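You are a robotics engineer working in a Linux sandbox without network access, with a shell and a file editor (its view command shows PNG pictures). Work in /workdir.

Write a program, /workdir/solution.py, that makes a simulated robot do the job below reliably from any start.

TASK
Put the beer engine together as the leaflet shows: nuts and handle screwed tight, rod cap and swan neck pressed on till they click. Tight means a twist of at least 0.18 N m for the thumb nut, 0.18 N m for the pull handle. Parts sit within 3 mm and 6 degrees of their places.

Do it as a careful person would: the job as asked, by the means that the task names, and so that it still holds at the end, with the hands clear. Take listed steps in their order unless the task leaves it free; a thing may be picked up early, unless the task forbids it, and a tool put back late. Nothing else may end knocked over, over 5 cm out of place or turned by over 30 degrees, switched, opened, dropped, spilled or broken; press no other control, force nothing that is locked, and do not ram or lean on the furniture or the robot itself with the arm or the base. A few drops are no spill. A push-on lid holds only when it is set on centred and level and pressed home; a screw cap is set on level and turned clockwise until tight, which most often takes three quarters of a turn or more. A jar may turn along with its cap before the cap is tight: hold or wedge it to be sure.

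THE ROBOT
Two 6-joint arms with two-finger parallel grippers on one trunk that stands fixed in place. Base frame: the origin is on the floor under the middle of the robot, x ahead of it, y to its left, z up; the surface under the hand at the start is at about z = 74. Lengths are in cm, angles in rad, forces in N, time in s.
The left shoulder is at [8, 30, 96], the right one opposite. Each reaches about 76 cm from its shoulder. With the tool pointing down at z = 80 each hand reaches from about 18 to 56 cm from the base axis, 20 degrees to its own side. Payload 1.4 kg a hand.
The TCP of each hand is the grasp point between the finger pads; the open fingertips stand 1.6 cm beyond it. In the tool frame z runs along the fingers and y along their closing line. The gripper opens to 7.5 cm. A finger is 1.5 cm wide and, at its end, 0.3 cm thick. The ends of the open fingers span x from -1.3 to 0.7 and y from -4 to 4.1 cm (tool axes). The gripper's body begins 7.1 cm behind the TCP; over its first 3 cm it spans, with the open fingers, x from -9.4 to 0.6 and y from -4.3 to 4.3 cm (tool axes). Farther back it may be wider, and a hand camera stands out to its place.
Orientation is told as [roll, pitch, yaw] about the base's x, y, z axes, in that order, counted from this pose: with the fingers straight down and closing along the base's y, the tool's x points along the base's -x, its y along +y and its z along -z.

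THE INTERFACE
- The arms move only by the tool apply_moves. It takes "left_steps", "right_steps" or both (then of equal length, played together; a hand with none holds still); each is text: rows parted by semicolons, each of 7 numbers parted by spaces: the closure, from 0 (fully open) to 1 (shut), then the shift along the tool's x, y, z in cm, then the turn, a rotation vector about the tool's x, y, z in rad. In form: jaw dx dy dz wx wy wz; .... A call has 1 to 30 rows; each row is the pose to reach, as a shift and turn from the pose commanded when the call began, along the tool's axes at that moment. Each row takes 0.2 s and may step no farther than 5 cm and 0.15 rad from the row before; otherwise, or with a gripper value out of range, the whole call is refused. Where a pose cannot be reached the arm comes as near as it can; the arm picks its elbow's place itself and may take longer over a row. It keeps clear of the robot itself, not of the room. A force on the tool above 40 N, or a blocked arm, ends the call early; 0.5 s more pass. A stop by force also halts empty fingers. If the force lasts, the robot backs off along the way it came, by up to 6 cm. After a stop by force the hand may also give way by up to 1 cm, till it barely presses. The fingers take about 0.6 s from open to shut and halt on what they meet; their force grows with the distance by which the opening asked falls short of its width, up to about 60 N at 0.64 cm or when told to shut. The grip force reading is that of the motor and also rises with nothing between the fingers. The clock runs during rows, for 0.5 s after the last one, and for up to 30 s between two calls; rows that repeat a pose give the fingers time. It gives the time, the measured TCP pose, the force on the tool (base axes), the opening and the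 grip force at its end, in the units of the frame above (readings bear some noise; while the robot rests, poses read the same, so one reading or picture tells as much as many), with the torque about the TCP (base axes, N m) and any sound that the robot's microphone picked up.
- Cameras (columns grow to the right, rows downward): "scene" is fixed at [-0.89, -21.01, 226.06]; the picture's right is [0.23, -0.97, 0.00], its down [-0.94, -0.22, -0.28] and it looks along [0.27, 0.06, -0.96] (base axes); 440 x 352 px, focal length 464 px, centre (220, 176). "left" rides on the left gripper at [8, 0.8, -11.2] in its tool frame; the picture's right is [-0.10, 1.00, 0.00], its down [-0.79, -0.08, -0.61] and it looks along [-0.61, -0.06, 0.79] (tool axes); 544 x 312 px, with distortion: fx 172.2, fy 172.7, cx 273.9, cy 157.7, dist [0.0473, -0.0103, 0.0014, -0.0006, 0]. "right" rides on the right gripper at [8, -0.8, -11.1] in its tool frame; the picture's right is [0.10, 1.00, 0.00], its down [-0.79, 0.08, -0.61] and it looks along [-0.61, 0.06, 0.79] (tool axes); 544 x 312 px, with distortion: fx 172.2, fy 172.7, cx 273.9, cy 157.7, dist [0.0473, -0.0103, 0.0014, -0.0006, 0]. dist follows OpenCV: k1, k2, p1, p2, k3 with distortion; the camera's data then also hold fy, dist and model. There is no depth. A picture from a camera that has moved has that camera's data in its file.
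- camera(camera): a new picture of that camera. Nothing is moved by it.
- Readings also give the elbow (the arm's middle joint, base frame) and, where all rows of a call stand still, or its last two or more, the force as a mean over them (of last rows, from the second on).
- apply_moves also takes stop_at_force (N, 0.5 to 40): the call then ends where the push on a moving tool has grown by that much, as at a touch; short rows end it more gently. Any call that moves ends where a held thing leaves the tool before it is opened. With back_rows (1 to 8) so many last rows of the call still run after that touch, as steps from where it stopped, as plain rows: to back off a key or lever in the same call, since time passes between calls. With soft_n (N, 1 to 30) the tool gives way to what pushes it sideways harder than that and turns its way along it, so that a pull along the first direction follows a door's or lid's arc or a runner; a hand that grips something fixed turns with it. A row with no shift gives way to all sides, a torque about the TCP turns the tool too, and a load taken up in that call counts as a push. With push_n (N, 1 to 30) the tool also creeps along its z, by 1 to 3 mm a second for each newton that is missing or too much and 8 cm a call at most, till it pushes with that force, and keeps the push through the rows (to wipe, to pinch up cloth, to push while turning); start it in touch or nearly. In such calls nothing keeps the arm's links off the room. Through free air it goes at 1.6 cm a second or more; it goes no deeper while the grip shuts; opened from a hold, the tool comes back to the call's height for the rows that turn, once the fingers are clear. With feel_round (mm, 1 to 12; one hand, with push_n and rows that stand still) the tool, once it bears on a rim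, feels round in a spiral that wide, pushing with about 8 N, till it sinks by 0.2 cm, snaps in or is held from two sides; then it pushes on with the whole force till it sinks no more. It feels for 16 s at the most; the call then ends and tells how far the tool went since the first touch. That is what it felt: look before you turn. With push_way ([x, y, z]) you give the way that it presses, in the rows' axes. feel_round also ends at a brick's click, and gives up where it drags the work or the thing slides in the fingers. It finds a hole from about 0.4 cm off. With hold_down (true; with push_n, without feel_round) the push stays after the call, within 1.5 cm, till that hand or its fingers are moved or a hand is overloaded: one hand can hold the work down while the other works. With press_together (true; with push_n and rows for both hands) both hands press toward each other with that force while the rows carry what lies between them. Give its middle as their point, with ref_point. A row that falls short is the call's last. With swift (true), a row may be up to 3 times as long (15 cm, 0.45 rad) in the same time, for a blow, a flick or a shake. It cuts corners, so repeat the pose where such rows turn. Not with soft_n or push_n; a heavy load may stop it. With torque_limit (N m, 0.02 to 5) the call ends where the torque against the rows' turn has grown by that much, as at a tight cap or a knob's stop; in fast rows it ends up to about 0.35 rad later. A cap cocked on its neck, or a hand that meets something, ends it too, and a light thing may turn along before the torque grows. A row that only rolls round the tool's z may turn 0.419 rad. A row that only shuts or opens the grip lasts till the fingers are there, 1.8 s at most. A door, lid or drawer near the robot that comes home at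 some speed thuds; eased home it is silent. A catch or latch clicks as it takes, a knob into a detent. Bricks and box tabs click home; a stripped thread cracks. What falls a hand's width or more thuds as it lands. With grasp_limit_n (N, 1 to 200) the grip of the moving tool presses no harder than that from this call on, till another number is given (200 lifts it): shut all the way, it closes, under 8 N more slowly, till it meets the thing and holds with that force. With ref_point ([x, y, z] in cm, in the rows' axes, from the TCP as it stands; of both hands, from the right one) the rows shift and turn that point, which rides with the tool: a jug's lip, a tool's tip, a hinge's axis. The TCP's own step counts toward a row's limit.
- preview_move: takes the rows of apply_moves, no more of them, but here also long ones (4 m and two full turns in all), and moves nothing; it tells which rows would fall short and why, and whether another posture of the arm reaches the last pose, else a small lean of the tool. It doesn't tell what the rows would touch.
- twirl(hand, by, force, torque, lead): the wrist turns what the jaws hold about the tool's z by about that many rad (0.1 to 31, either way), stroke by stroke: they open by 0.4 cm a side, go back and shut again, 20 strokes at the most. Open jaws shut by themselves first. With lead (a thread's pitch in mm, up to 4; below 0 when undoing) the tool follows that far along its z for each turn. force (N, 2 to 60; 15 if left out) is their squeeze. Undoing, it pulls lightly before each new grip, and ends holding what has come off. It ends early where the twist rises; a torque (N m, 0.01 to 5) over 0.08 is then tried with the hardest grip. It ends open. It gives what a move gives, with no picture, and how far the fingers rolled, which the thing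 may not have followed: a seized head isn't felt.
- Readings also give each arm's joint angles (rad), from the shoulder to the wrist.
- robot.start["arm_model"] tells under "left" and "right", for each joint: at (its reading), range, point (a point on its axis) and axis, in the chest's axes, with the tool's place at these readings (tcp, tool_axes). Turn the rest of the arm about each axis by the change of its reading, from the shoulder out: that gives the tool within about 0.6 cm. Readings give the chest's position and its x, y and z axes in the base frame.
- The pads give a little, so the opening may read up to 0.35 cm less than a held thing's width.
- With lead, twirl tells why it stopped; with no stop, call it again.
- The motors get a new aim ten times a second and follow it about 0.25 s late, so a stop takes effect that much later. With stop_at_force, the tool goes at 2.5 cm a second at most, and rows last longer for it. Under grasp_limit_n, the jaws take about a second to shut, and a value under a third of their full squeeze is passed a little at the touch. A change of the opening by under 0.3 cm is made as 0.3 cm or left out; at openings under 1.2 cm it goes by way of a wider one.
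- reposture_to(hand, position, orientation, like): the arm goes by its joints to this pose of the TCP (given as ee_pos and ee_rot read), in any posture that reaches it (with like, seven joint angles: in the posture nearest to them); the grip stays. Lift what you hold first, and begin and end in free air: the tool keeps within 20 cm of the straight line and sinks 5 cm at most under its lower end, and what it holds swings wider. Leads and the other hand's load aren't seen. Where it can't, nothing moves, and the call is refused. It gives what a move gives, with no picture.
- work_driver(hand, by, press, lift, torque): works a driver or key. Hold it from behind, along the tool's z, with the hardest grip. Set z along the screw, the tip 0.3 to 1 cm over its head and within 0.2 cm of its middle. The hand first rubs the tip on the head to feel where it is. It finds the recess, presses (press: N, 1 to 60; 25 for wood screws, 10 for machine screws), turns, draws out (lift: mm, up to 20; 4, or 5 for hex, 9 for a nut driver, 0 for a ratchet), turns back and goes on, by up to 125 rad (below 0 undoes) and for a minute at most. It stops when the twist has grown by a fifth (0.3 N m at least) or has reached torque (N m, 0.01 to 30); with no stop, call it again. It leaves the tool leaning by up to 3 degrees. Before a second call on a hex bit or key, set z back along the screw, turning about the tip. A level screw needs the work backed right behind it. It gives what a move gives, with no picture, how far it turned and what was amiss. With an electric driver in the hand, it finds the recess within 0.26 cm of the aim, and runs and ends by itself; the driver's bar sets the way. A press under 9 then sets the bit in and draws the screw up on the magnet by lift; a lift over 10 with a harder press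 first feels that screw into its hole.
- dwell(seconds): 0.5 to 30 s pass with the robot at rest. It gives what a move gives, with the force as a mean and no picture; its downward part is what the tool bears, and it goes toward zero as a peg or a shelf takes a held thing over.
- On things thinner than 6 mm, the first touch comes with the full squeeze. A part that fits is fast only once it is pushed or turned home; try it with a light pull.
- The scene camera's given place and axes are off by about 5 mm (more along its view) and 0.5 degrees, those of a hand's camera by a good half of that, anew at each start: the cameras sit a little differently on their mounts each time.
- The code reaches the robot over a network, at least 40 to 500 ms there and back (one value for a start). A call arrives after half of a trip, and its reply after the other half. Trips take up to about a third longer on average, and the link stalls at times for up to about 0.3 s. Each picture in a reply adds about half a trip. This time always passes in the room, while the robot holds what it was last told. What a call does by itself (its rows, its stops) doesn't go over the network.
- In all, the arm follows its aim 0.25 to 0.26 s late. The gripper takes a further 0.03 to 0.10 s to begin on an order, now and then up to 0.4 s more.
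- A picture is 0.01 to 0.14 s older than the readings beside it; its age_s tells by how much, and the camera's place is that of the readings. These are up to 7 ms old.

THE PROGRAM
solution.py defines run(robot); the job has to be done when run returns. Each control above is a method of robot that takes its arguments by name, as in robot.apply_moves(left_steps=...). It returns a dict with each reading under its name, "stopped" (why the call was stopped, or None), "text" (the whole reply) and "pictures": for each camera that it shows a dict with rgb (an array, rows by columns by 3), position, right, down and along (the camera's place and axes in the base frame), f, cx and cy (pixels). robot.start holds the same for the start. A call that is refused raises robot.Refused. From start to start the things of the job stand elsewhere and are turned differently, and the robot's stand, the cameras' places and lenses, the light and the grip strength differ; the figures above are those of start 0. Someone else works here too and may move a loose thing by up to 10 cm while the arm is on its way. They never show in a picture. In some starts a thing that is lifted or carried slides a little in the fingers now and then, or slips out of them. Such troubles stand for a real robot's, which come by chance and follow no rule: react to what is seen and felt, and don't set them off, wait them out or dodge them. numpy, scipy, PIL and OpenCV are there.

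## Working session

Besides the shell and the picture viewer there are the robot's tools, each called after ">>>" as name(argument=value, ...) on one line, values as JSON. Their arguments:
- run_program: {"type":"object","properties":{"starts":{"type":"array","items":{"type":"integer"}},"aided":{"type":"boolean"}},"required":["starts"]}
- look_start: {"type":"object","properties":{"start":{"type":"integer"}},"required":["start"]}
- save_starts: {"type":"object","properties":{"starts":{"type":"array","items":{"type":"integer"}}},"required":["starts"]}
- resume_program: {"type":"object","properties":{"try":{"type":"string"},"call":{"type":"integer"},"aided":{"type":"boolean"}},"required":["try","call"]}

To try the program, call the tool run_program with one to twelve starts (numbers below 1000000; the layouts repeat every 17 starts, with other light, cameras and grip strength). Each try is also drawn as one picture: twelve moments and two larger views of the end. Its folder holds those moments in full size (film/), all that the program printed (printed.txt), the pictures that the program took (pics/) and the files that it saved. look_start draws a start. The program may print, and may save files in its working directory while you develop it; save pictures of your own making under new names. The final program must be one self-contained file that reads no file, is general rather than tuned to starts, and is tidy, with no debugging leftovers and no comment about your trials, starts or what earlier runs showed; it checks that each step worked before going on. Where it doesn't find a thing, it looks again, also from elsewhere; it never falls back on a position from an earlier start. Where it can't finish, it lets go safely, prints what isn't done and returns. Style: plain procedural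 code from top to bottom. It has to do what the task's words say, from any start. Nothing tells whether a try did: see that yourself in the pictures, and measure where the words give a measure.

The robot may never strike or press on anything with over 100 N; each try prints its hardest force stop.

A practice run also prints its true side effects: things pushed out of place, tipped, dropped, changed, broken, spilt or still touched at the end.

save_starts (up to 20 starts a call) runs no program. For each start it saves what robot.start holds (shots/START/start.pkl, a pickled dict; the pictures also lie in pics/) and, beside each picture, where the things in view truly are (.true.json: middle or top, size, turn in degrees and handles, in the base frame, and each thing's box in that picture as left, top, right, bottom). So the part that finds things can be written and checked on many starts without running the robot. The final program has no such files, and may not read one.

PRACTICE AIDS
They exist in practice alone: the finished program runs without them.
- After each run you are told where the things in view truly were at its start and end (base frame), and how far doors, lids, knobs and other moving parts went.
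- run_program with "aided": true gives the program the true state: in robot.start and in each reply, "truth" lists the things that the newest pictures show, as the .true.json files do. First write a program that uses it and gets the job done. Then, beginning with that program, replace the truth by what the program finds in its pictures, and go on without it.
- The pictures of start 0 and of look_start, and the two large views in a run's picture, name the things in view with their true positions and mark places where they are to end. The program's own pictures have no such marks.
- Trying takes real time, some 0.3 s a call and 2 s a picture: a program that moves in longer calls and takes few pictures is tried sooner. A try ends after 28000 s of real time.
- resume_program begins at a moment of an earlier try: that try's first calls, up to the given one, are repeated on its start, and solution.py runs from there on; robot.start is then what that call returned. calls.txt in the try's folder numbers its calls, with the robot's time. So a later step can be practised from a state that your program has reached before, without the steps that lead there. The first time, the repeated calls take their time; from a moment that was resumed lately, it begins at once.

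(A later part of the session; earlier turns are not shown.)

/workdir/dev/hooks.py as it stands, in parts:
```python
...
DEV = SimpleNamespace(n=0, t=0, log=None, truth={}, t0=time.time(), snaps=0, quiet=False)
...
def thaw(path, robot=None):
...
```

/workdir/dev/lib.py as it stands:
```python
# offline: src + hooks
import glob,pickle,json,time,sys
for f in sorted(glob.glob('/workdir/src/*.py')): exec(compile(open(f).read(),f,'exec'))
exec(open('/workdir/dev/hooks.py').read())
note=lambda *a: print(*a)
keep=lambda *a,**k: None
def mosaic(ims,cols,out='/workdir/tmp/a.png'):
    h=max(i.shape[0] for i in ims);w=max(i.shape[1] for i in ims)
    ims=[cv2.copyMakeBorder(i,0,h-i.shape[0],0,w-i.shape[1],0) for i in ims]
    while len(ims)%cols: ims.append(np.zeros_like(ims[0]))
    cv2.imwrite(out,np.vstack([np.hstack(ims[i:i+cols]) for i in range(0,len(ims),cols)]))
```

View /workdir/tmp/leaflet.png

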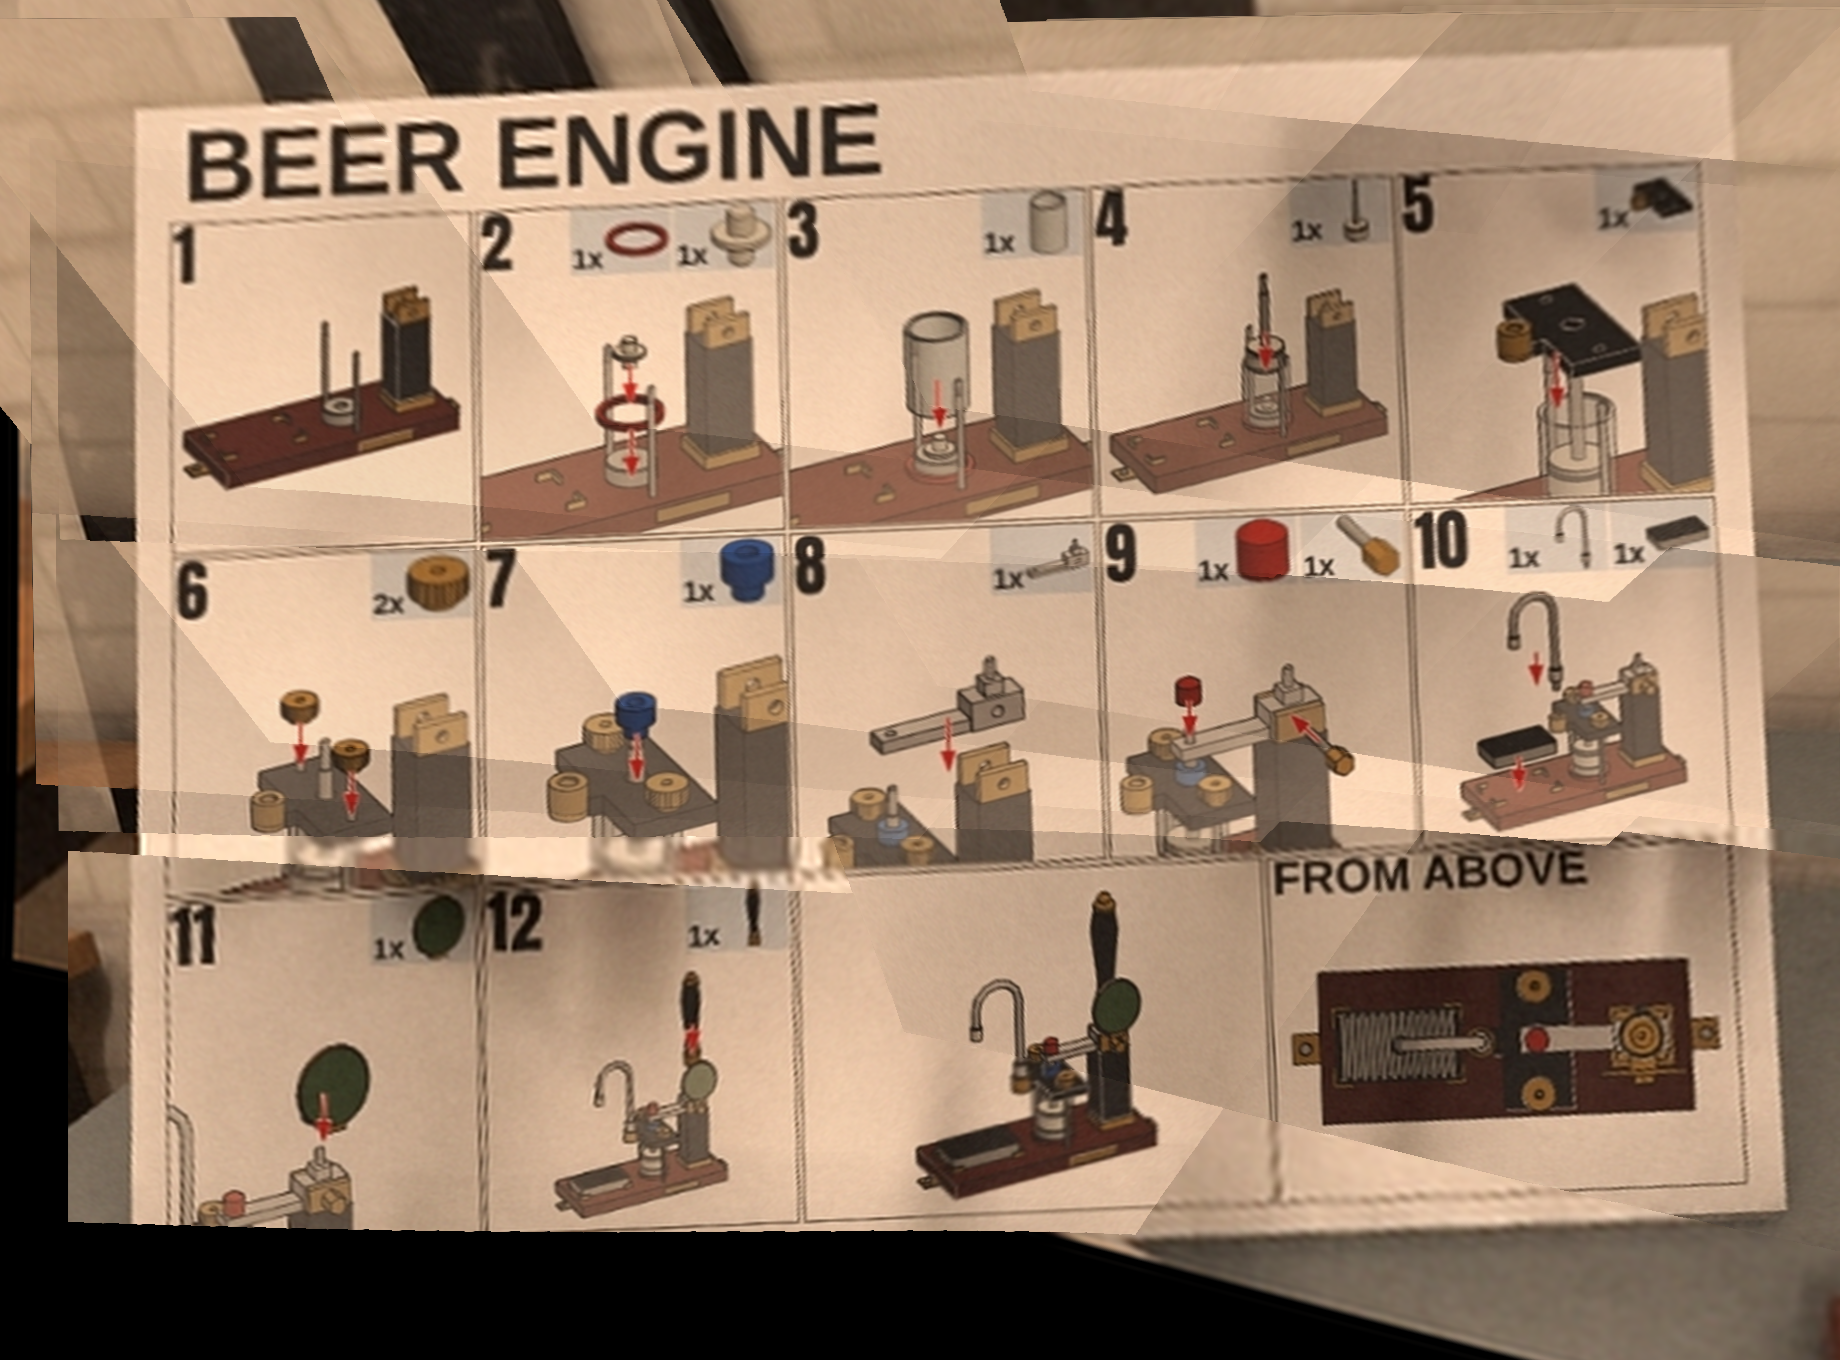

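```bash
cd /workdir && ls runs | tail -12 && tail -40 runs/029_start9/log.txt | cut -c1-260; cat runs/030_start9/log.txt | cut -c1-300; cat runs/030_start9/printed.txt | head -50
```

```text
022_start2
023_start2
023_start4
023_start7
023_start9
024_start7
025_start9
026_start9
027_start9
028_start9
029_start9
030_start9
[278 490s 156r] S gap 0.29 [-0.08 -0.06  0.12] [ 0.2 -0.  -0.3] tz 0.22 grip 16.0 yaw -120.0 z [85.7, 87.3] 
[279 496s 163r] S gap 0.28 [-0.1  -0.05  0.13] [-0.2 -0.1 -0.6] tz 0.07 grip 15.8 yaw -170.0 z [85.6, 87.2] 
[280 502s 169r] S gap 0.26 [-0.04 -0.03  0.03] [-0.  -0.2 -0.3] tz 0.03 grip 17.0 yaw 143.0 z [85.6, 87.2] 
[281 507s 177r] S gap 0.24 [-0.01 -0.12  0.01] [-0.1 -0.1 -0.6] tz 0.07 grip 16.6 yaw 103.0 z [85.6, 87.2] 
[282 512s 184r] S gap 0.23 [-0.1  -0.09  0.03] [-0.2 -0.1 -0.7] tz -0.02 grip 15.9 yaw 54.0 z [85.6, 87.2] 
[283 518s 191r] S gap 0.21 [-0.1  -0.05  0.11] [-0.  -0.3 -0.3] tz 0.13 grip 9.5 yaw 6.0 z [85.6, 87.2] 
[284 523s 198r] S gap 0.19 [-0.11 -0.07 -0.  ] [-0.1 -0.1 -0.6] tz 0.15 grip 16.8 yaw -44.0 z [85.6, 87.2] 
[285 529s 206r] S gap 0.18 [-0.12 -0.11  0.02] [-0.2 -0.1 -0.9] tz 0.13 grip 16.8 yaw -85.0 z [85.6, 87.2] 
[286 534s 214r] S gap 0.16 [-0.15 -0.05  0.02] [-0.3  0.1 -0.7] tz 0.13 grip 16.3 yaw -133.0 z [85.6, 87.2] 
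[287 540s 222r] S gap 0.14 [-0.15 -0.03 -0.07] [-0.2  0.  -0.1] tz -0.07 grip 16.0 yaw -177.0 z [85.5, 87.1] 
[288 545s 231r] S gap 0.13 [-0.11 -0.05  0.05] [-0.3 -0.1 -0.4] tz 0.13 grip 16.1 yaw 140.0 z [85.5, 87.1] 
[289 551s 239r] S gap 0.11 [-0.04 -0.12  0.05] [ 0.  -0.3 -0.5] tz 0.18 grip 15.1 yaw 92.0 z [85.5, 87.1] 
[290 556s 248r] S gap 0.09 [-0.1  -0.    0.06] [-0.  -0.1 -0.5] tz 0.18 grip 16.5 yaw 45.0 z [85.5, 87.1] 
[291 562s 257r] S gap 0.08 [-0.18 -0.09 -0.02] [-0.1 -0.1 -0.5] tz 0.09 grip 16.4 yaw 5.0 z [85.5, 87.1] 
[292 567s 265r] S gap 0.06 [-0.08 -0.01  0.03] [-0.  -0.3 -0.3] tz 0.17 grip 16.6 yaw -43.0 z [85.5, 87.1] 
[293 573s 273r] S gap 0.04 [-0.13 -0.06 -0.11] [ 0.1 -0.1 -0.4] tz 0.01 grip 9.9 yaw -87.0 z [85.5, 87.1] 
[294 578s 281r] S gap 0.03 [-0.12 -0.1  -0.02] [-0.2 -0.3 -0.5] tz 0.05 grip 16.5 yaw -138.0 z [85.5, 87.1] 
[295 584s 288r] S gap 0.01 [-0.1  -0.07  0.13] [ 0.1 -0.1 -0.6] tz 0.20 grip 16.6 yaw 175.0 z [85.4, 87.0] 
[296 589s 296r] S gap 0.00 [-0.12 -0.1  -0.03] [-0.2  0.2 -0.5] tz 0.17 grip 16.1 yaw 134.0 z [85.4, 87.0] 
[297 594s 303r] S gap 0.00 [-0.13 -0.02  0.03] [-0.2 -0.1 -0.7] tz 0.06 grip 16.6 yaw 85.0 z [85.4, 87.0] 
[298 600s 310r] S gap 0.00 [-0.11 -0.01 -0.  ] [ 0.  -0.2 -0.2] tz 0.15 grip 16.4 yaw 44.0 z [85.4, 87.0] 
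[299 606s 319r] S gap 0.00 [-0.09 -0.05  0.05] [ 0.1 -0.2 -0.7] tz 0.11 grip 15.1 yaw 2.0 z [85.4, 87.0] 
[300 611s 329r] S gap 0.00 [-0.1  -0.04  0.03] [-0.  -0.3 -0.6] tz 0.11 grip 17.2 yaw -39.0 z [85.4, 87.0] 
[301 616s 342r] S gap 0.00 [-0.13 -0.03 -0.  ] [-0.1 -0.3 -0.8] tz 0.14 grip 16.4 yaw -87.0 z [85.4, 87.0] 
[302 622s 354r] S gap 0.00 [-0.09 -0.02  0.06] [-0.1 -0.3 -0.7] tz 0.16 grip 16.1 yaw -128.0 z [85.4, 87.0] 
[303 627s 367r] S gap 0.00 [-0.08 -0.05 -0.01] [ 0.  -0.3 -1.2] tz 0.23 grip 16.1 yaw -175.0 z [85.3, 86.9] 
[304 633s 377r] S gap 0.00 [-0.04 -0.05  0.05] [ 0.3 -0.4 -0.7] tz 0.21 grip 16.6 yaw 176.0 z [85.3, 86.9] 
[305 638s 388r] S gap 0.00 [-0.12 -0.14 -0.04] [ 0.2 -0.4 -1.1] tz 0.20 grip 13.4 yaw 156.0 z [85.3, 86.9] 
[306 644s 399r] S gap 0.00 [-0.17  0.01 -0.01] [ 0.3 -0.2 -0.5] tz 0.07 grip 14.5 yaw 151.0 z [85.3, 86.9] 
[307 649s 409r] S gap 0.00 [-0.13 -0.05  0.02] [ 0.3 -0.1 -0.8] tz 0.18 grip 17.2 yaw 132.0 z [85.3, 86.9] 
[308 654s 418r] S gap 0.00 [-0.13 -0.11  0.03] [ 0.2 -0.2 -1. ] tz 0.24 grip 14.2 yaw 126.0 z [85.3, 86.9] 
[309 660s 427r] S gap 0.00 [-0.07 -0.05  0.02] [ 0.2 -0.3 -0.4] tz 0.19 grip 17.9 yaw 122.0 z [85.3, 86.9] 
[310 665s 436r] S gap 0.00 [-0.08 -0.14 -0.02] [ 0.3 -0.3 -1. ] tz 0.25 grip 17.6 yaw 95.0 z [85.3, 86.9] 
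[311 671s 445r] S gap 0.00 [-0.1  -0.05  0.02] [ 0.1 -0.5 -0.8] tz 0.20 grip 14.3 yaw 93.0 z [85.3, 86.9] 
[312 676s 458r] S gap 0.00 [-0.12  0.01  0.13] [ 0.1 -0.2 -0.8] tz 0.13 grip 15.7 yaw 90.0 z [85.3, 86.9] 
[313 678s 464r] S gap 0.00 [-0.13 -0.04  0.01] [ 0.2 -0.4 -0.7] tz 0.22 grip 17.3 yaw 86.0 z [85.3, 86.9] 
[314 681s 470r] S gap 0.00 [-0.11 -0.06 -0.04] [-0.1 -0.3 -0.7] tz 0.19 grip 21.2 yaw 67.0 z [85.3, 86.9] 
[315 683s 476r] S gap 0.00 [-0.12 -0.09 -0.09] [ 0.5 -0.2 -1.2] tz 0.13 grip 29.8 yaw 64.0 z [85.3, 86.9] 
[316 685s 481r] S gap 0.00 [-0.08 -0.13  0.01] [ 0.2 -0.4 -1.5] tz 0.35 grip 44.4 yaw 49.0 z [85.3, 86.9] 
[317 687s 487r] S gap 0.00 [-0.01 -0.16  0.01] [ 0.1 -0.6 -1.8] tz 0.24 grip 54.5 yaw 36.0 z [85.3, 86.9] 
[319 0s 473r] [([62.1, -1.0, 85.3], -90.0, 6, [83.4, 87.2])] [([66.3, -2.5, 86.1], 36.0, 0, [85.3, 86.9])]
[320 689s 476r]   . r 1  at [-0.28  3.51 13.54] F [-3 -3  0] w 3.31  
[321 690s 476r]   . r 2  at [ 0.07  3.61 13.29] F [-5 -4  0] w 3.31  
[322 692s 478r]   . r 4  at [ 0.65  0.87 15.24] F [7 3 0] w 3.31  
[324 692s 479r] [([62.1, -1.0, 85.3], -90.0, 7, [83.4, 87.3])] [([66.3, -2.5, 86.1], 36.0, 0, [85.3, 86.9])]
```

```bash
cd /workdir && cat src/00_head.py src/30_vision.py src/75_calibrate.py
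```

```text
"""Assembles the beer engine of the leaflet with two arms and their hand cameras.

Lengths are in cm, poses are 4 x 4 matrices, and "the engine frame" has its origin on the
table under the boss, x toward the post and y away from the name plate.
"""
from types import SimpleNamespace

import cv2
import numpy as np
from scipy.sparse.csgraph import dijkstra
from scipy.spatial.transform import Rotation

TABLE = 74.0
DEG = np.pi / 180
EX, EY, EZ = np.eye(3)


# ---------------------------------------------------------------- poses

def turn(vector):
    """Rotation matrices of one or many rotation vectors."""
    return Rotation.from_rotvec(vector).as_matrix()


def pose(place=(0, 0, 0), axes=np.eye(3)):
    """One or many poses from places and rotation matrices."""
    place, axes = np.asarray(place, float), np.asarray(axes, float)
    out = np.zeros(np.broadcast_shapes(place.shape[:-1], axes.shape[:-2]) + (4, 4))
    out[..., :3, :3], out[..., :3, 3], out[..., 3, 3] = axes, place, 1
    return out


def shift(x=0.0, y=0.0, z=0.0):
    return pose((x, y, z))


def spin(axis, angle):
    """One or many poses that only turn about an axis through the origin."""
    return pose(axes=turn(np.multiply.outer(angle, axis)))


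def inverse(T):
    axes = np.swapaxes(T[..., :3, :3], -1, -2)
    return pose(-(axes @ T[..., :3, 3:])[..., 0], axes)


def carry(T, points):
    """Points (n x 3) taken through one or many poses."""
    return np.asarray(points) @ np.swapaxes(T[..., :3, :3], -1, -2) + T[..., None, :3, 3]


def twist(step):
    """The pose of a shift and a rotation vector, given as six numbers."""
    step = np.asarray(step, float)
    return pose(step[..., :3], turn(step[..., 3:]))


def untwist(T):
    return np.concatenate([T[..., :3, 3], Rotation.from_matrix(T[..., :3, :3]).as_rotvec()], -1)


def between(A, B, share):
    """Poses on the straight way from A to B."""
    return A @ twist(np.multiply.outer(share, untwist(inverse(A) @ B)))


def unit(v):
    return v / (np.linalg.norm(v, axis=-1, keepdims=True) + 1e-12)


def length(v):
    return np.linalg.norm(v, axis=-1)


def upright_to(direction):
    """The shortest rotation that takes z to the direction."""
    axis = np.cross(EZ, unit(direction))
    angle = np.arctan2(length(axis), unit(direction)[2])
    return turn(angle * (unit(axis) if length(axis) > 1e-9 else EX))


def heading(T):
    return np.arctan2(T[1, 0], T[0, 0])


def wrap(angle):
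    return (angle + np.pi) % (2 * np.pi) - np.pi


# ---------------------------------------------------------------- pictures

def prepare(picture):
    """A picture with its lens, its told pose and its colour gradients."""
    rgb = cv2.GaussianBlur(picture["rgb"].astype("f4"), (0, 0), 0.7)
    tone = 16 * np.sqrt(rgb + 8)
    gx = cv2.Scharr(tone, -1, 1, 0, scale=1 / 32)
    gy = cv2.Scharr(tone, -1, 0, 1, scale=1 / 32)
    xx, xy, yy = (gx * gx).sum(2), (gx * gy).sum(2), (gy * gy).sum(2)
    grain = float(np.percentile(xx + yy, 35))
    slant = np.dstack([xx - yy, 2 * xy]) / (xx + yy + 8 * grain + 3)[..., None]
    axes = Rotation.from_matrix(np.stack([picture[k] for k in ("right", "down", "along")], 1)).as_matrix()
    return SimpleNamespace(
        rgb=rgb, gx=gx, gy=gy, grain=grain, slant=slant, size=np.array(rgb.shape[1::-1]),
        T=pose(picture["position"], axes), focal=np.array([picture["f"], picture.get("fy", picture["f"])]),
        centre=np.array([picture["cx"], picture["cy"]]) - 0.5, dist=np.array(picture.get("dist", np.zeros(5))))


def lens(view, local):
    """Pixels of points given in the camera's frame; points out of sight land far outside."""
    z = np.maximum(local[..., 2], 1e-3)
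    x, y = local[..., 0] / z, local[..., 1] / z
    r = x * x + y * y
    k1, k2, p1, p2, k3 = view.dist
    gain = 1 + r * (k1 + r * (k2 + r * k3))
    bent = np.stack([x * gain + 2 * p1 * x * y + p2 * (r + 2 * x * x),
                     y * gain + p1 * (r + 2 * y * y) + 2 * p2 * x * y], -1)
    return np.where((r < 3.6)[..., None], bent * view.focal + view.centre, -999)


def project(view, points):
    return lens(view, (points - view.T[:3, 3]) @ view.T[:3, :3])


def inside(view, pixels, border=2):
    return np.all((pixels >= border) & (pixels <= view.size - 1 - border), -1)


def sample(image, pixels):
    """Image values at pixels given as rows x columns x 2."""
    return cv2.remap(image, pixels.astype("f4"), None, cv2.INTER_LINEAR)


def seen_edges(view, body, T, cover=None):
    """The edge points of a shape that this view shows: index, place, pixel and normal in the picture."""
    eye = view.T[:3, 3]
    points, tangents, real = outline(body, carry(inverse(T), [eye])[0])
    points, tangents = carry(T, points), tangents @ T[:3, :3].T
    pixels = project(view, points)
    run = project(view, points + 0.02 * tangents) - pixels
    depth = length(points - eye)
    keep = np.flatnonzero(real & inside(view, pixels, 3) & (length(run) * depth > 0.006 * view.focal[0]))
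    if len(keep):
        hits = first_hits(gather([(body, T)]), eye, points[keep], -0.02).min(0)
        if cover is not None:
            hits = np.minimum(hits, first_hits(cover, eye, points[keep], 0.1).min(0) + 0.25 / depth[keep])
        keep = keep[hits > 1 - 0.03 / depth[keep]]
    return keep, points[keep], pixels[keep], unit(run[keep]) @ np.array([[0, 1], [-1, 0]])


def find_edges(view, pixels, normals, reach):
    """Looks along each normal for the picture's edge; gives its offset in pixels and a weight."""
    offsets = np.arange(-np.ceil(2 * reach) - 1, np.ceil(2 * reach) + 2) / 2
    tangents = normals @ np.array([[0, 1], [-1, 0]])
    spots = pixels[:, None] + offsets[:, None] * normals[:, None]
    gx, gy = (sum(sample(g, spots + s * tangents[:, None]) for s in (-1, 0, 1)) / 3 for g in (view.gx, view.gy))
    across = np.sum((gx * normals[:, :1, None] + gy * normals[:, 1:, None]) ** 2, 2)
    along = np.sum((gx * tangents[:, :1, None] + gy * tangents[:, 1:, None]) ** 2, 2)
    power = np.sqrt(across)
    left, middle, right = power[:, :-2], power[:, 1:-1], power[:, 2:]
    clear = (np.maximum(across - 3 * along, 0) / (across + 5 * view.grain + 3))[:, 1:-1]
    merit = clear * ((middle >= left) & (middle > right)) * middle ** 0.3 * np.exp(-(offsets[1:-1] / reach) ** 2)
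    pick = np.arange(len(pixels)), merit.argmax(1)
    curve = np.minimum(left - 2 * middle + right, -1e-6)[pick]
    found = offsets[1:-1][pick[1]] + np.clip(0.25 * (left - right)[pick] / curve, -0.25, 0.25)
    return found, clear[pick] * (merit[pick] > 0)


def pixel_slopes(view, points, pixels, frame):
    """How the pixels move with a shift and turn of the points in the frame's axes (n x 2 x 6)."""
    axes = frame[:3, :3].T
    moves = np.concatenate([np.broadcast_to(axes[:, None], (3,) + points.shape),
                            np.cross(axes[:, None], points - frame[:3, 3])])
    return np.moveaxis(project(view, points + 1e-4 * moves) - pixels, 0, -1) / 1e-4


def agreement(view, pixels, normals, blur=0.0):
    """How well the picture's edges run across the normals at these pixels, from -1 to 1 each."""
    field = cv2.GaussianBlur(view.slant, (0, 0), blur) if blur else view.slant
    doubled = np.stack([normals[..., 0] ** 2 - normals[..., 1] ** 2, 2 * normals[..., 0] * normals[..., 1]], -1)
    return np.sum(sample(field, pixels) * doubled, -1)


def moved(T, frame, step):
    """A pose after a shift and turn that are given in the frame."""
    return frame @ twist(step) @ inverse(frame) @ T


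def refine(pairs, frame, start, reaches):
    """Moves shapes onto the edges of pictures by robust least squares.

    Each pair is a view, the solids that may hide things in it, a shape, its pose and its play. The
    unknowns x have a standard normal prior, and move the shape against that view by play @ x in the frame.
    """
    x = np.array(start, float)
    for reach in reaches:
        rows = [np.zeros((0, len(x) + 3))]
        for number, (view, cover, body, T, play) in enumerate(pairs):
            _, points, pixels, normals = seen_edges(view, body, moved(T, frame, play @ x), cover)
            if len(points):
                slope = pixel_slopes(view, points, pixels, frame @ pose((play @ x)[:3]))
                rows.append(np.column_stack([np.einsum("ni,nij->nj", normals, slope) @ play,
                                             *find_edges(view, pixels, normals, reach), [number] * len(points)]))
        rows = np.vstack(rows)
        A, (offsets, clear, owner), step = rows[:, :-3], rows[:, -3:].T, 0 * x
        for scale in (0.7 * reach, 0.45 * reach, 0.3 * reach):
            weights = 0.6 * clear / (1 + ((offsets - A @ step) / scale) ** 2) ** 2 / max(1, reach / 2) ** 2
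            known = A.T @ (A * weights[:, None]) + np.eye(len(x))
            step = np.linalg.solve(known, A.T @ (weights * offsets) - x)
        x += step
    support = np.bincount(owner.astype(int), clear * np.exp(-((offsets - A @ step) / 0.9) ** 2), len(pairs))
    counts = np.bincount(owner.astype(int), minlength=len(pairs))
    return SimpleNamespace(x=x, doubt=np.linalg.inv(known), counts=counts, scores=support / (counts + 8),
                           count=counts.sum(), score=support.sum() / (counts.sum() + 8))


def ray_play(view, body, T, frame):
    """A shift along the sight line that stands for the doubt about how large a shape looks."""
    way = carry(T, [body.edges[:, :3].mean(0)])[0] - view.T[:3, 3]
    return np.r_[0.07 * way @ frame[:3, :3] / np.ptp(body.edges[:, :3], axis=0).max(), 0, 0, 0]


def fit(sights, body, T, frame, play, tries=3, loose=False):
    """Searches the prior's range for the pose that suits the (view, cover) pairs best and refines it.

    A loose fit does not trust the shape's apparent size. The result holds the play that is left.
    """
    play = np.diag(play)[:, np.array(play) > 0] if np.ndim(play) == 1 else play
    n, seen = play.shape[1], []
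    for view, cover in sights:
        _, points, pixels, normals = seen_edges(view, body, T, cover)
        thin = slice(None, None, len(points) // 250 + 1)
        if len(points):
            seen.append((view, points[thin], normals[thin],
                         pixel_slopes(view, points[thin], pixels[thin], frame) @ play))
    starts = [np.zeros(n)]
    sway = max([np.median(length(np.einsum("ni,nij->nj", normals, slope))) for _, _, normals, slope in seen] + [0])
    if sway > 0.8 and tries > 1:
        chance = np.random.default_rng(0)
        crowd = chance.normal(0, 1.2, (900, n))
        for blur, scatter in ((min(sway / 4, 3), 0.4), (min(sway / 8, 2), 0.2), (0.7, 0)):
            moves = moved(np.eye(4), frame, crowd @ play.T)
            merit = np.hstack([agreement(view, project(view, carry(moves, points)), normals, blur)
                               for view, points, normals, _ in seen]).mean(1)
            best = crowd[np.argsort(-merit * np.exp(-0.01 * np.sum(crowd ** 2, 1)))[:60]]
            crowd = np.vstack([best, np.repeat(best, 12, 0) + chance.normal(0, scatter, (720, n))])
        for x in best:
            apart = [np.sqrt(np.mean((seen[0][3] @ (x - other)) ** 2)) for other in starts[1:]]
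            if len(starts) < tries and min(apart + [9]) > 1.5:
                starts.append(x)
    pairs = [(view, cover, body, T, np.hstack([play, np.outer(ray_play(view, body, T, frame), loose * own)]))
             for (view, cover), own in zip(sights, np.eye(len(sights)))]
    found = max((refine(pairs, frame, np.r_[x, np.zeros(len(sights))], (4, 2.5, 1.6)) for x in starts),
                key=lambda f: f.score * np.exp(-0.01 * f.x @ f.x))
    found = refine(pairs, frame, found.x, (1.6, 1.4))
    found.T, found.play = moved(T, frame, play @ found.x[:n]), play @ np.linalg.cholesky(found.doubt[:n, :n])
    return found


# ---------------------------------------------------------------- calibration

ARM_DOUBT = np.r_[np.array([0.8, 0.8, 0.8, 3, 3, 3]) * DEG, 0.3, 0.3, 0.3, 0.05, 0.05, 0.05, 0.004, 0.004, 0.004]
ENGINE_DOUBT = np.array([1.5, 1.5, 0, 0, 0, 2.5 * DEG])
SIGHT_DOUBT = np.array([0.13, 0.13, 0.1, 0.005, 0.005, 0.005])
PROBES = np.vstack([np.zeros(36), 1e-3 * np.eye(36)])


def find_mount(arm, views):
    """Finds how a camera truly sits on its hand from the edges of the fingers."""
    sights = [(SimpleNamespace(**{**vars(view), "T": arm.told}), None) for view in views]
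    found = fit(sights, finger_shape(OPEN), np.eye(4), arm.told, np.repeat([0.3, 0.005], 3), 4)
    arm.mount = arm.seen_mount = inverse(found.T) @ arm.told
    arm.balls = hand_balls(arm.mount)


def arm_errors(arm, x):
    """An arm's joint offsets, base and camera mount for one or many sets of standard normal numbers.

    The readings are close to the truth in the arm's home pose, which ties the base to the offsets.
    """
    own = x[..., 6:21] if arm.side == "left" else x[..., 21:]
    offsets, base, mount = np.split(own * ARM_DOUBT, [6, 9], -1)
    home = links(arm.side, joints(arm.side, arm.home) + offsets)[-1]
    return offsets, pose(base + arm.home[:3, 3] - home[..., :3, 3]), arm.seen_mount @ twist(mount)


def engine_from(arm, read, x):
    """The engine's pose in the frame of a hand's camera, by the calibration numbers x."""
    offsets, base, mount = arm_errors(arm, x)
    tool = base @ links(arm.side, joints(arm.side, read) + offsets)[-1]
    return inverse(tool @ mount) @ world.guess @ twist(x[..., :6] * ENGINE_DOUBT)


def sight_engine(view):
    """Finds the engine in a view and notes where the camera was; gives the camera's true pose or None."""
    guesses = engine_from(view.arm, view.read, world.errors + PROBES)
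    slope = untwist(inverse(guesses[0]) @ guesses[1:]).T / 1e-3
    play = np.linalg.cholesky(slope @ world.doubt @ slope.T + np.diag((1.3 * SIGHT_DOUBT) ** 2))
    T = view.T @ guesses[0]
    found = fit([(view, cover(view, BASE))], BASE, T, T, play, 5)
    world.sightings.pop(view.read.tobytes(), None)
    if found.score < 0.3 or found.count < 120:
        return None
    world.sightings[view.read.tobytes()] = view.arm, view.read, inverse(found.T) @ view.T
    return world.engine @ inverse(found.T) @ view.T


def calibrate():
    """Fits the engine's pose and the errors of both arms to all sightings of the engine."""
    for _ in range(3 if world.sightings else 0):
        errors = np.stack([untwist(camera @ engine_from(arm, read, world.errors + PROBES)) / SIGHT_DOUBT
                           for arm, read, camera in world.sightings.values()], 1)
        errors /= np.sqrt(1 + np.mean(errors[0] ** 2, 1, keepdims=True) / 4 * (len(world.sightings) > 4))
        errors = errors.reshape(len(PROBES), -1)
        A = (errors[1:] - errors[0]).T / 1e-3
        world.doubt = np.linalg.inv(A.T @ A + np.eye(36))
        world.errors = world.errors - world.doubt @ (A.T @ errors[0] + world.errors)
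    engine = world.guess @ twist(world.errors[:6] * ENGINE_DOUBT)
    for part in world.things:
        if part.placed:
            part.T = engine @ inverse(world.engine) @ part.T
    world.engine = engine
    for arm in world.arms:
        arm.offsets, arm.base, arm.mount = arm_errors(arm, world.errors)
        arm.stand = arm.base


def engine_views(arm, count, ranges, heights):
    """Pictures of the engine with the wrist turned in many ways."""
    tools, eyes = viewpoints(arm, world.engine[:3, 3] + 6 * EZ, ranges, heights, obstacles(arm=arm), (-40, 0, 40))
    q = angles(arm, tools) * (2, 1, 1, 1, 1, 0.7)
    near = 1 / length(eyes - world.engine[:3, 3]) ** 2
    chosen = [np.argmax(near / (1 + length(q - np.median(q, 0))))]
    while len(chosen) < count:
        chosen.append(np.argmax(near * length(q[:, None] - q[chosen]).min(1)))
    views = []
    while chosen:
        travel(arm, tools[chosen.pop(np.argmin(pace(tools[chosen], now(arm))))])
        views.append(look(arm))
    return views
```

```bash
cd /workdir && cat > tmp/t1.py <<'E'
exec(open('/workdir/dev/lib.py').read())
for f in sorted(glob.glob('runs/029_start9/ck/*stroke.pkl'))[::3]+sorted(glob.glob('runs/029_start9/ck/*stroke.pkl'))[-12:]:
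    d=thaw(f)
    print(f[-15:], [(t['name'][:6],t['centre'],t['tilt'],t['yaw'],t['foot_top_z']) for t in DEV.last if t['name'] in('cylinder head','thumb nut')])
print(DEV.last[0])
E
OMP_NUM_THREADS=1 python3 tmp/t1.py | cut -c1-250; ls runs/030_start9; cat runs/030_start9/calls.txt | tail -5
```

```text
0253_stroke.pkl [('cylind', [62.0, -1.0, 85.0], 0, -90.0, [83.7, 86.3]), ('thumb ', [66.3, -2.5, 86.8], 0, -58.0, [86.0, 87.6])]
0256_stroke.pkl [('cylind', [62.0, -1.0, 85.0], 0, -90.0, [83.7, 86.3]), ('thumb ', [66.3, -2.5, 86.7], 0, 166.0, [85.9, 87.5])]
0259_stroke.pkl [('cylind', [62.0, -1.0, 85.0], 0, -90.0, [83.7, 86.3]), ('thumb ', [66.3, -2.5, 86.7], 0, 27.0, [85.9, 87.5])]
0262_stroke.pkl [('cylind', [62.0, -1.0, 85.0], 0, -90.0, [83.7, 86.3]), ('thumb ', [66.3, -2.5, 86.7], 0, -110.0, [85.9, 87.5])]
0265_stroke.pkl [('cylind', [62.0, -1.0, 85.0], 0, -90.0, [83.7, 86.3]), ('thumb ', [66.3, -2.5, 86.6], 0, 116.0, [85.8, 87.4])]
0268_stroke.pkl [('cylind', [62.0, -1.0, 85.0], 0, -90.0, [83.7, 86.3]), ('thumb ', [66.3, -2.5, 86.6], 0, -17.0, [85.8, 87.4])]
0271_stroke.pkl [('cylind', [62.0, -1.0, 85.0], 0, -90.0, [83.7, 86.3]), ('thumb ', [66.3, -2.5, 86.5], 0, -164.0, [85.7, 87.4])]
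0274_stroke.pkl [('cylind', [62.0, -1.0, 85.0], 0, -90.0, [83.7, 86.3]), ('thumb ', [66.3, -2.5, 86.5], 0, 63.0, [85.7, 87.3])]
0277_stroke.pkl [('cylind', [62.0, -1.0, 85.0], 0, -90.0, [83.7, 86.3]), ('thumb ', [66.3, -2.5, 86.5], 0, -74.0, [85.7, 87.3])]
0280_stroke.pkl [('cylind', [62.0, -1.0, 85.0], 0, -90.0, [83.7, 86.3]), ('thumb ', [66.3, -2.5, 86.4], 0, 143.0, [85.6, 87.2])]
0283_stroke.pkl [('cylind', [62.0, -1.0, 85.0], 0, -90.0, [83.7, 86.3]), ('thumb ', [66.3, -2.5, 86.4], 0, 6.0, [85.6, 87.2])]
0286_stroke.pkl [('cylind', [62.0, -1.0, 85.0], 0, -90.0, [83.7, 86.3]), ('thumb ', [66.3, -2.5, 86.4], 0, -133.0, [85.6, 87.2])]
0289_stroke.pkl [('cylind', [62.0, -1.0, 85.0], 0, -90.0, [83.7, 86.3]), ('thumb ', [66.3, -2.5, 86.3], 0, 92.0, [85.5, 87.1])]
0292_stroke.pkl [('cylind', [62.0, -1.0, 85.0], 0, -90.0, [83.7, 86.3]), ('thumb ', [66.3, -2.5, 86.3], 0, -43.0, [85.5, 87.1])]
0295_stroke.pkl [('cylind', [62.0, -1.0, 85.0], 0, -90.0, [83.7, 86.3]), ('thumb ', [66.3, -2.5, 86.2], 0, 175.0, [85.4, 87.0])]
0298_stroke.pkl [('cylind', [62.0, -1.0, 85.0], 0, -90.0, [83.7, 86.3]), ('thumb ', [66.3, -2.5, 86.2], 0, 44.0, [85.4, 87.0])]
0301_stroke.pkl [('cylind', [62.1, -1.0, 85.1], 2, -90.0, [83.6, 86.6]), ('thumb ', [66.3, -2.5, 86.2], 0, -87.0, [85.4, 87.0])]
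0304_stroke.pkl [('cylind', [62.1, -1.0, 85.2], 4, -90.0, [83.5, 86.9]), ('thumb ', [66.3, -2.5, 86.1], 0, 176.0, [85.3, 86.9])]
0307_stroke.pkl [('cylind', [62.1, -1.0, 85.2], 5, -90.0, [83.5, 87.0]), ('thumb ', [66.3, -2.5, 86.1], 0, 132.0, [85.3, 86.9])]
0310_stroke.pkl [('cylind', [62.1, -1.0, 85.3], 5, -90.0, [83.4, 87.1]), ('thumb ', [66.3, -2.5, 86.1], 0, 95.0, [85.3, 86.9])]
0301_stroke.pkl [('cylind', [62.1, -1.0, 85.1], 2, -90.0, [83.6, 86.6]), ('thumb ', [66.3, -2.5, 86.2], 0, -87.0, [85.4, 87.0])]
0302_stroke.pkl [('cylind', [62.1, -1.0, 85.1], 3, -90.0, [83.6, 86.7]), ('thumb ', [66.3, -2.5, 86.2], 0, -128.0, [85.4, 87.0])]
0303_stroke.pkl [('cylind', [62.1, -1.0, 85.2], 4, -90.0, [83.5, 86.8]), ('thumb ', [66.3, -2.5, 86.1], 0, -175.0, [85.3, 86.9])]
0304_stroke.pkl [('cylind', [62.1, -1.0, 85.2], 4, -90.0, [83.5, 86.9]), ('thumb ', [66.3, -2.5, 86.1], 0, 176.0, [85.3, 86.9])]
0305_stroke.pkl [('cylind', [62.1, -1.0, 85.2], 4, -90.0, [83.5, 86.9]), ('thumb ', [66.3, -2.5, 86.1], 0, 156.0, [85.3, 86.9])]
0306_stroke.pkl [('cylind', [62.1, -1.0, 85.2], 4, -90.0, [83.5, 86.9]), ('thumb ', [66.3, -2.5, 86.1], 0, 151.0, [85.3, 86.9])]
0307_stroke.pkl [('cylind', [62.1, -1.0, 85.2], 5, -90.0, [83.5, 87.0]), ('thumb ', [66.3, -2.5, 86.1], 0, 132.0, [85.3, 86.9])]
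0308_stroke.pkl [('cylind', [62.1, -1.0, 85.2], 5, -90.0, [83.4, 87.0]), ('thumb ', [66.3, -2.5, 86.1], 0, 126.0, [85.3, 86.9])]
0309_stroke.pkl [('cylind', [62.1, -1.0, 85.2], 5, -90.0, [83.5, 87.0]), ('thumb ', [66.3, -2.5, 86.1], 0, 122.0, [85.3, 86.9])]
0310_stroke.pkl [('cylind', [62.1, -1.0, 85.3], 5, -90.0, [83.4, 87.1]), ('thumb ', [66.3, -2.5, 86.1], 0, 95.0, [85.3, 86.9])]
0311_stroke.pkl [('cylind', [62.1, -1.0, 85.3], 6, -90.0, [83.4, 87.1]), ('thumb ', [66.3, -2.5, 86.1], 0, 93.0, [85.3, 86.9])]
0312_stroke.pkl [('cylind', [62.1, -1.0, 85.3], 6, -90.0, [83.4, 87.2]), ('thumb ', [66.3, -2.5, 86.1], 0, 90.0, [85.3, 86.9])]
{'name': 'pump cylinder', 'centre': [62.0, -2.5, 80.4], 'size': [5.4, 5.4, 7.5], 'yaw': -108.0, 'tilt': 0, 'foot_top_z': [76.7, 84.2]}
calls.txt
ck
film
film.png
log.txt
moves.txt
pics
printed.txt
snaps
solution.py
320 689.2 s apply_moves
321 690.2 s apply_moves
322 691.7 s apply_moves
323 691.8 s camera
324 692.0 s camera
```

```bash
cd /workdir && cat > tmp/t1.py <<'E'
exec(open('/workdir/dev/lib.py').read())
import json
from PIL import Image
d=thaw(glob.glob('runs/030_start9/ck/*done_5.pkl')[0])
print(sorted(os.listdir('runs/030_start9/pics')))
ims=[]
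for f in sorted(glob.glob('runs/030_start9/snaps/*')): print(f); ims.append(cv2.imread(f))
mosaic([cv2.resize(i,None,fx=1.8,fy=1.8,interpolation=cv2.INTER_CUBIC) for i in ims],1)
E
OMP_NUM_THREADS=1 python3 tmp/t1.py | cut -c1-250; ls runs/030_start9/film
```

```text
['371_left.json', '371_left.png', '372_right.json', '372_right.png', '376_left.json', '376_left.png', '377_right.json', '377_right.png']
runs/030_start9/snaps/0319_1_end.jpg
runs/030_start9/snaps/0324_2_end.jpg
00_348s.png
01_370s.png
02_392s.png
03_436s.png
04_463s.png
05_490s.png
06_518s.png
07_545s.png
08_578s.png
09_644s.png
10_678s.png
11_692s.png
```

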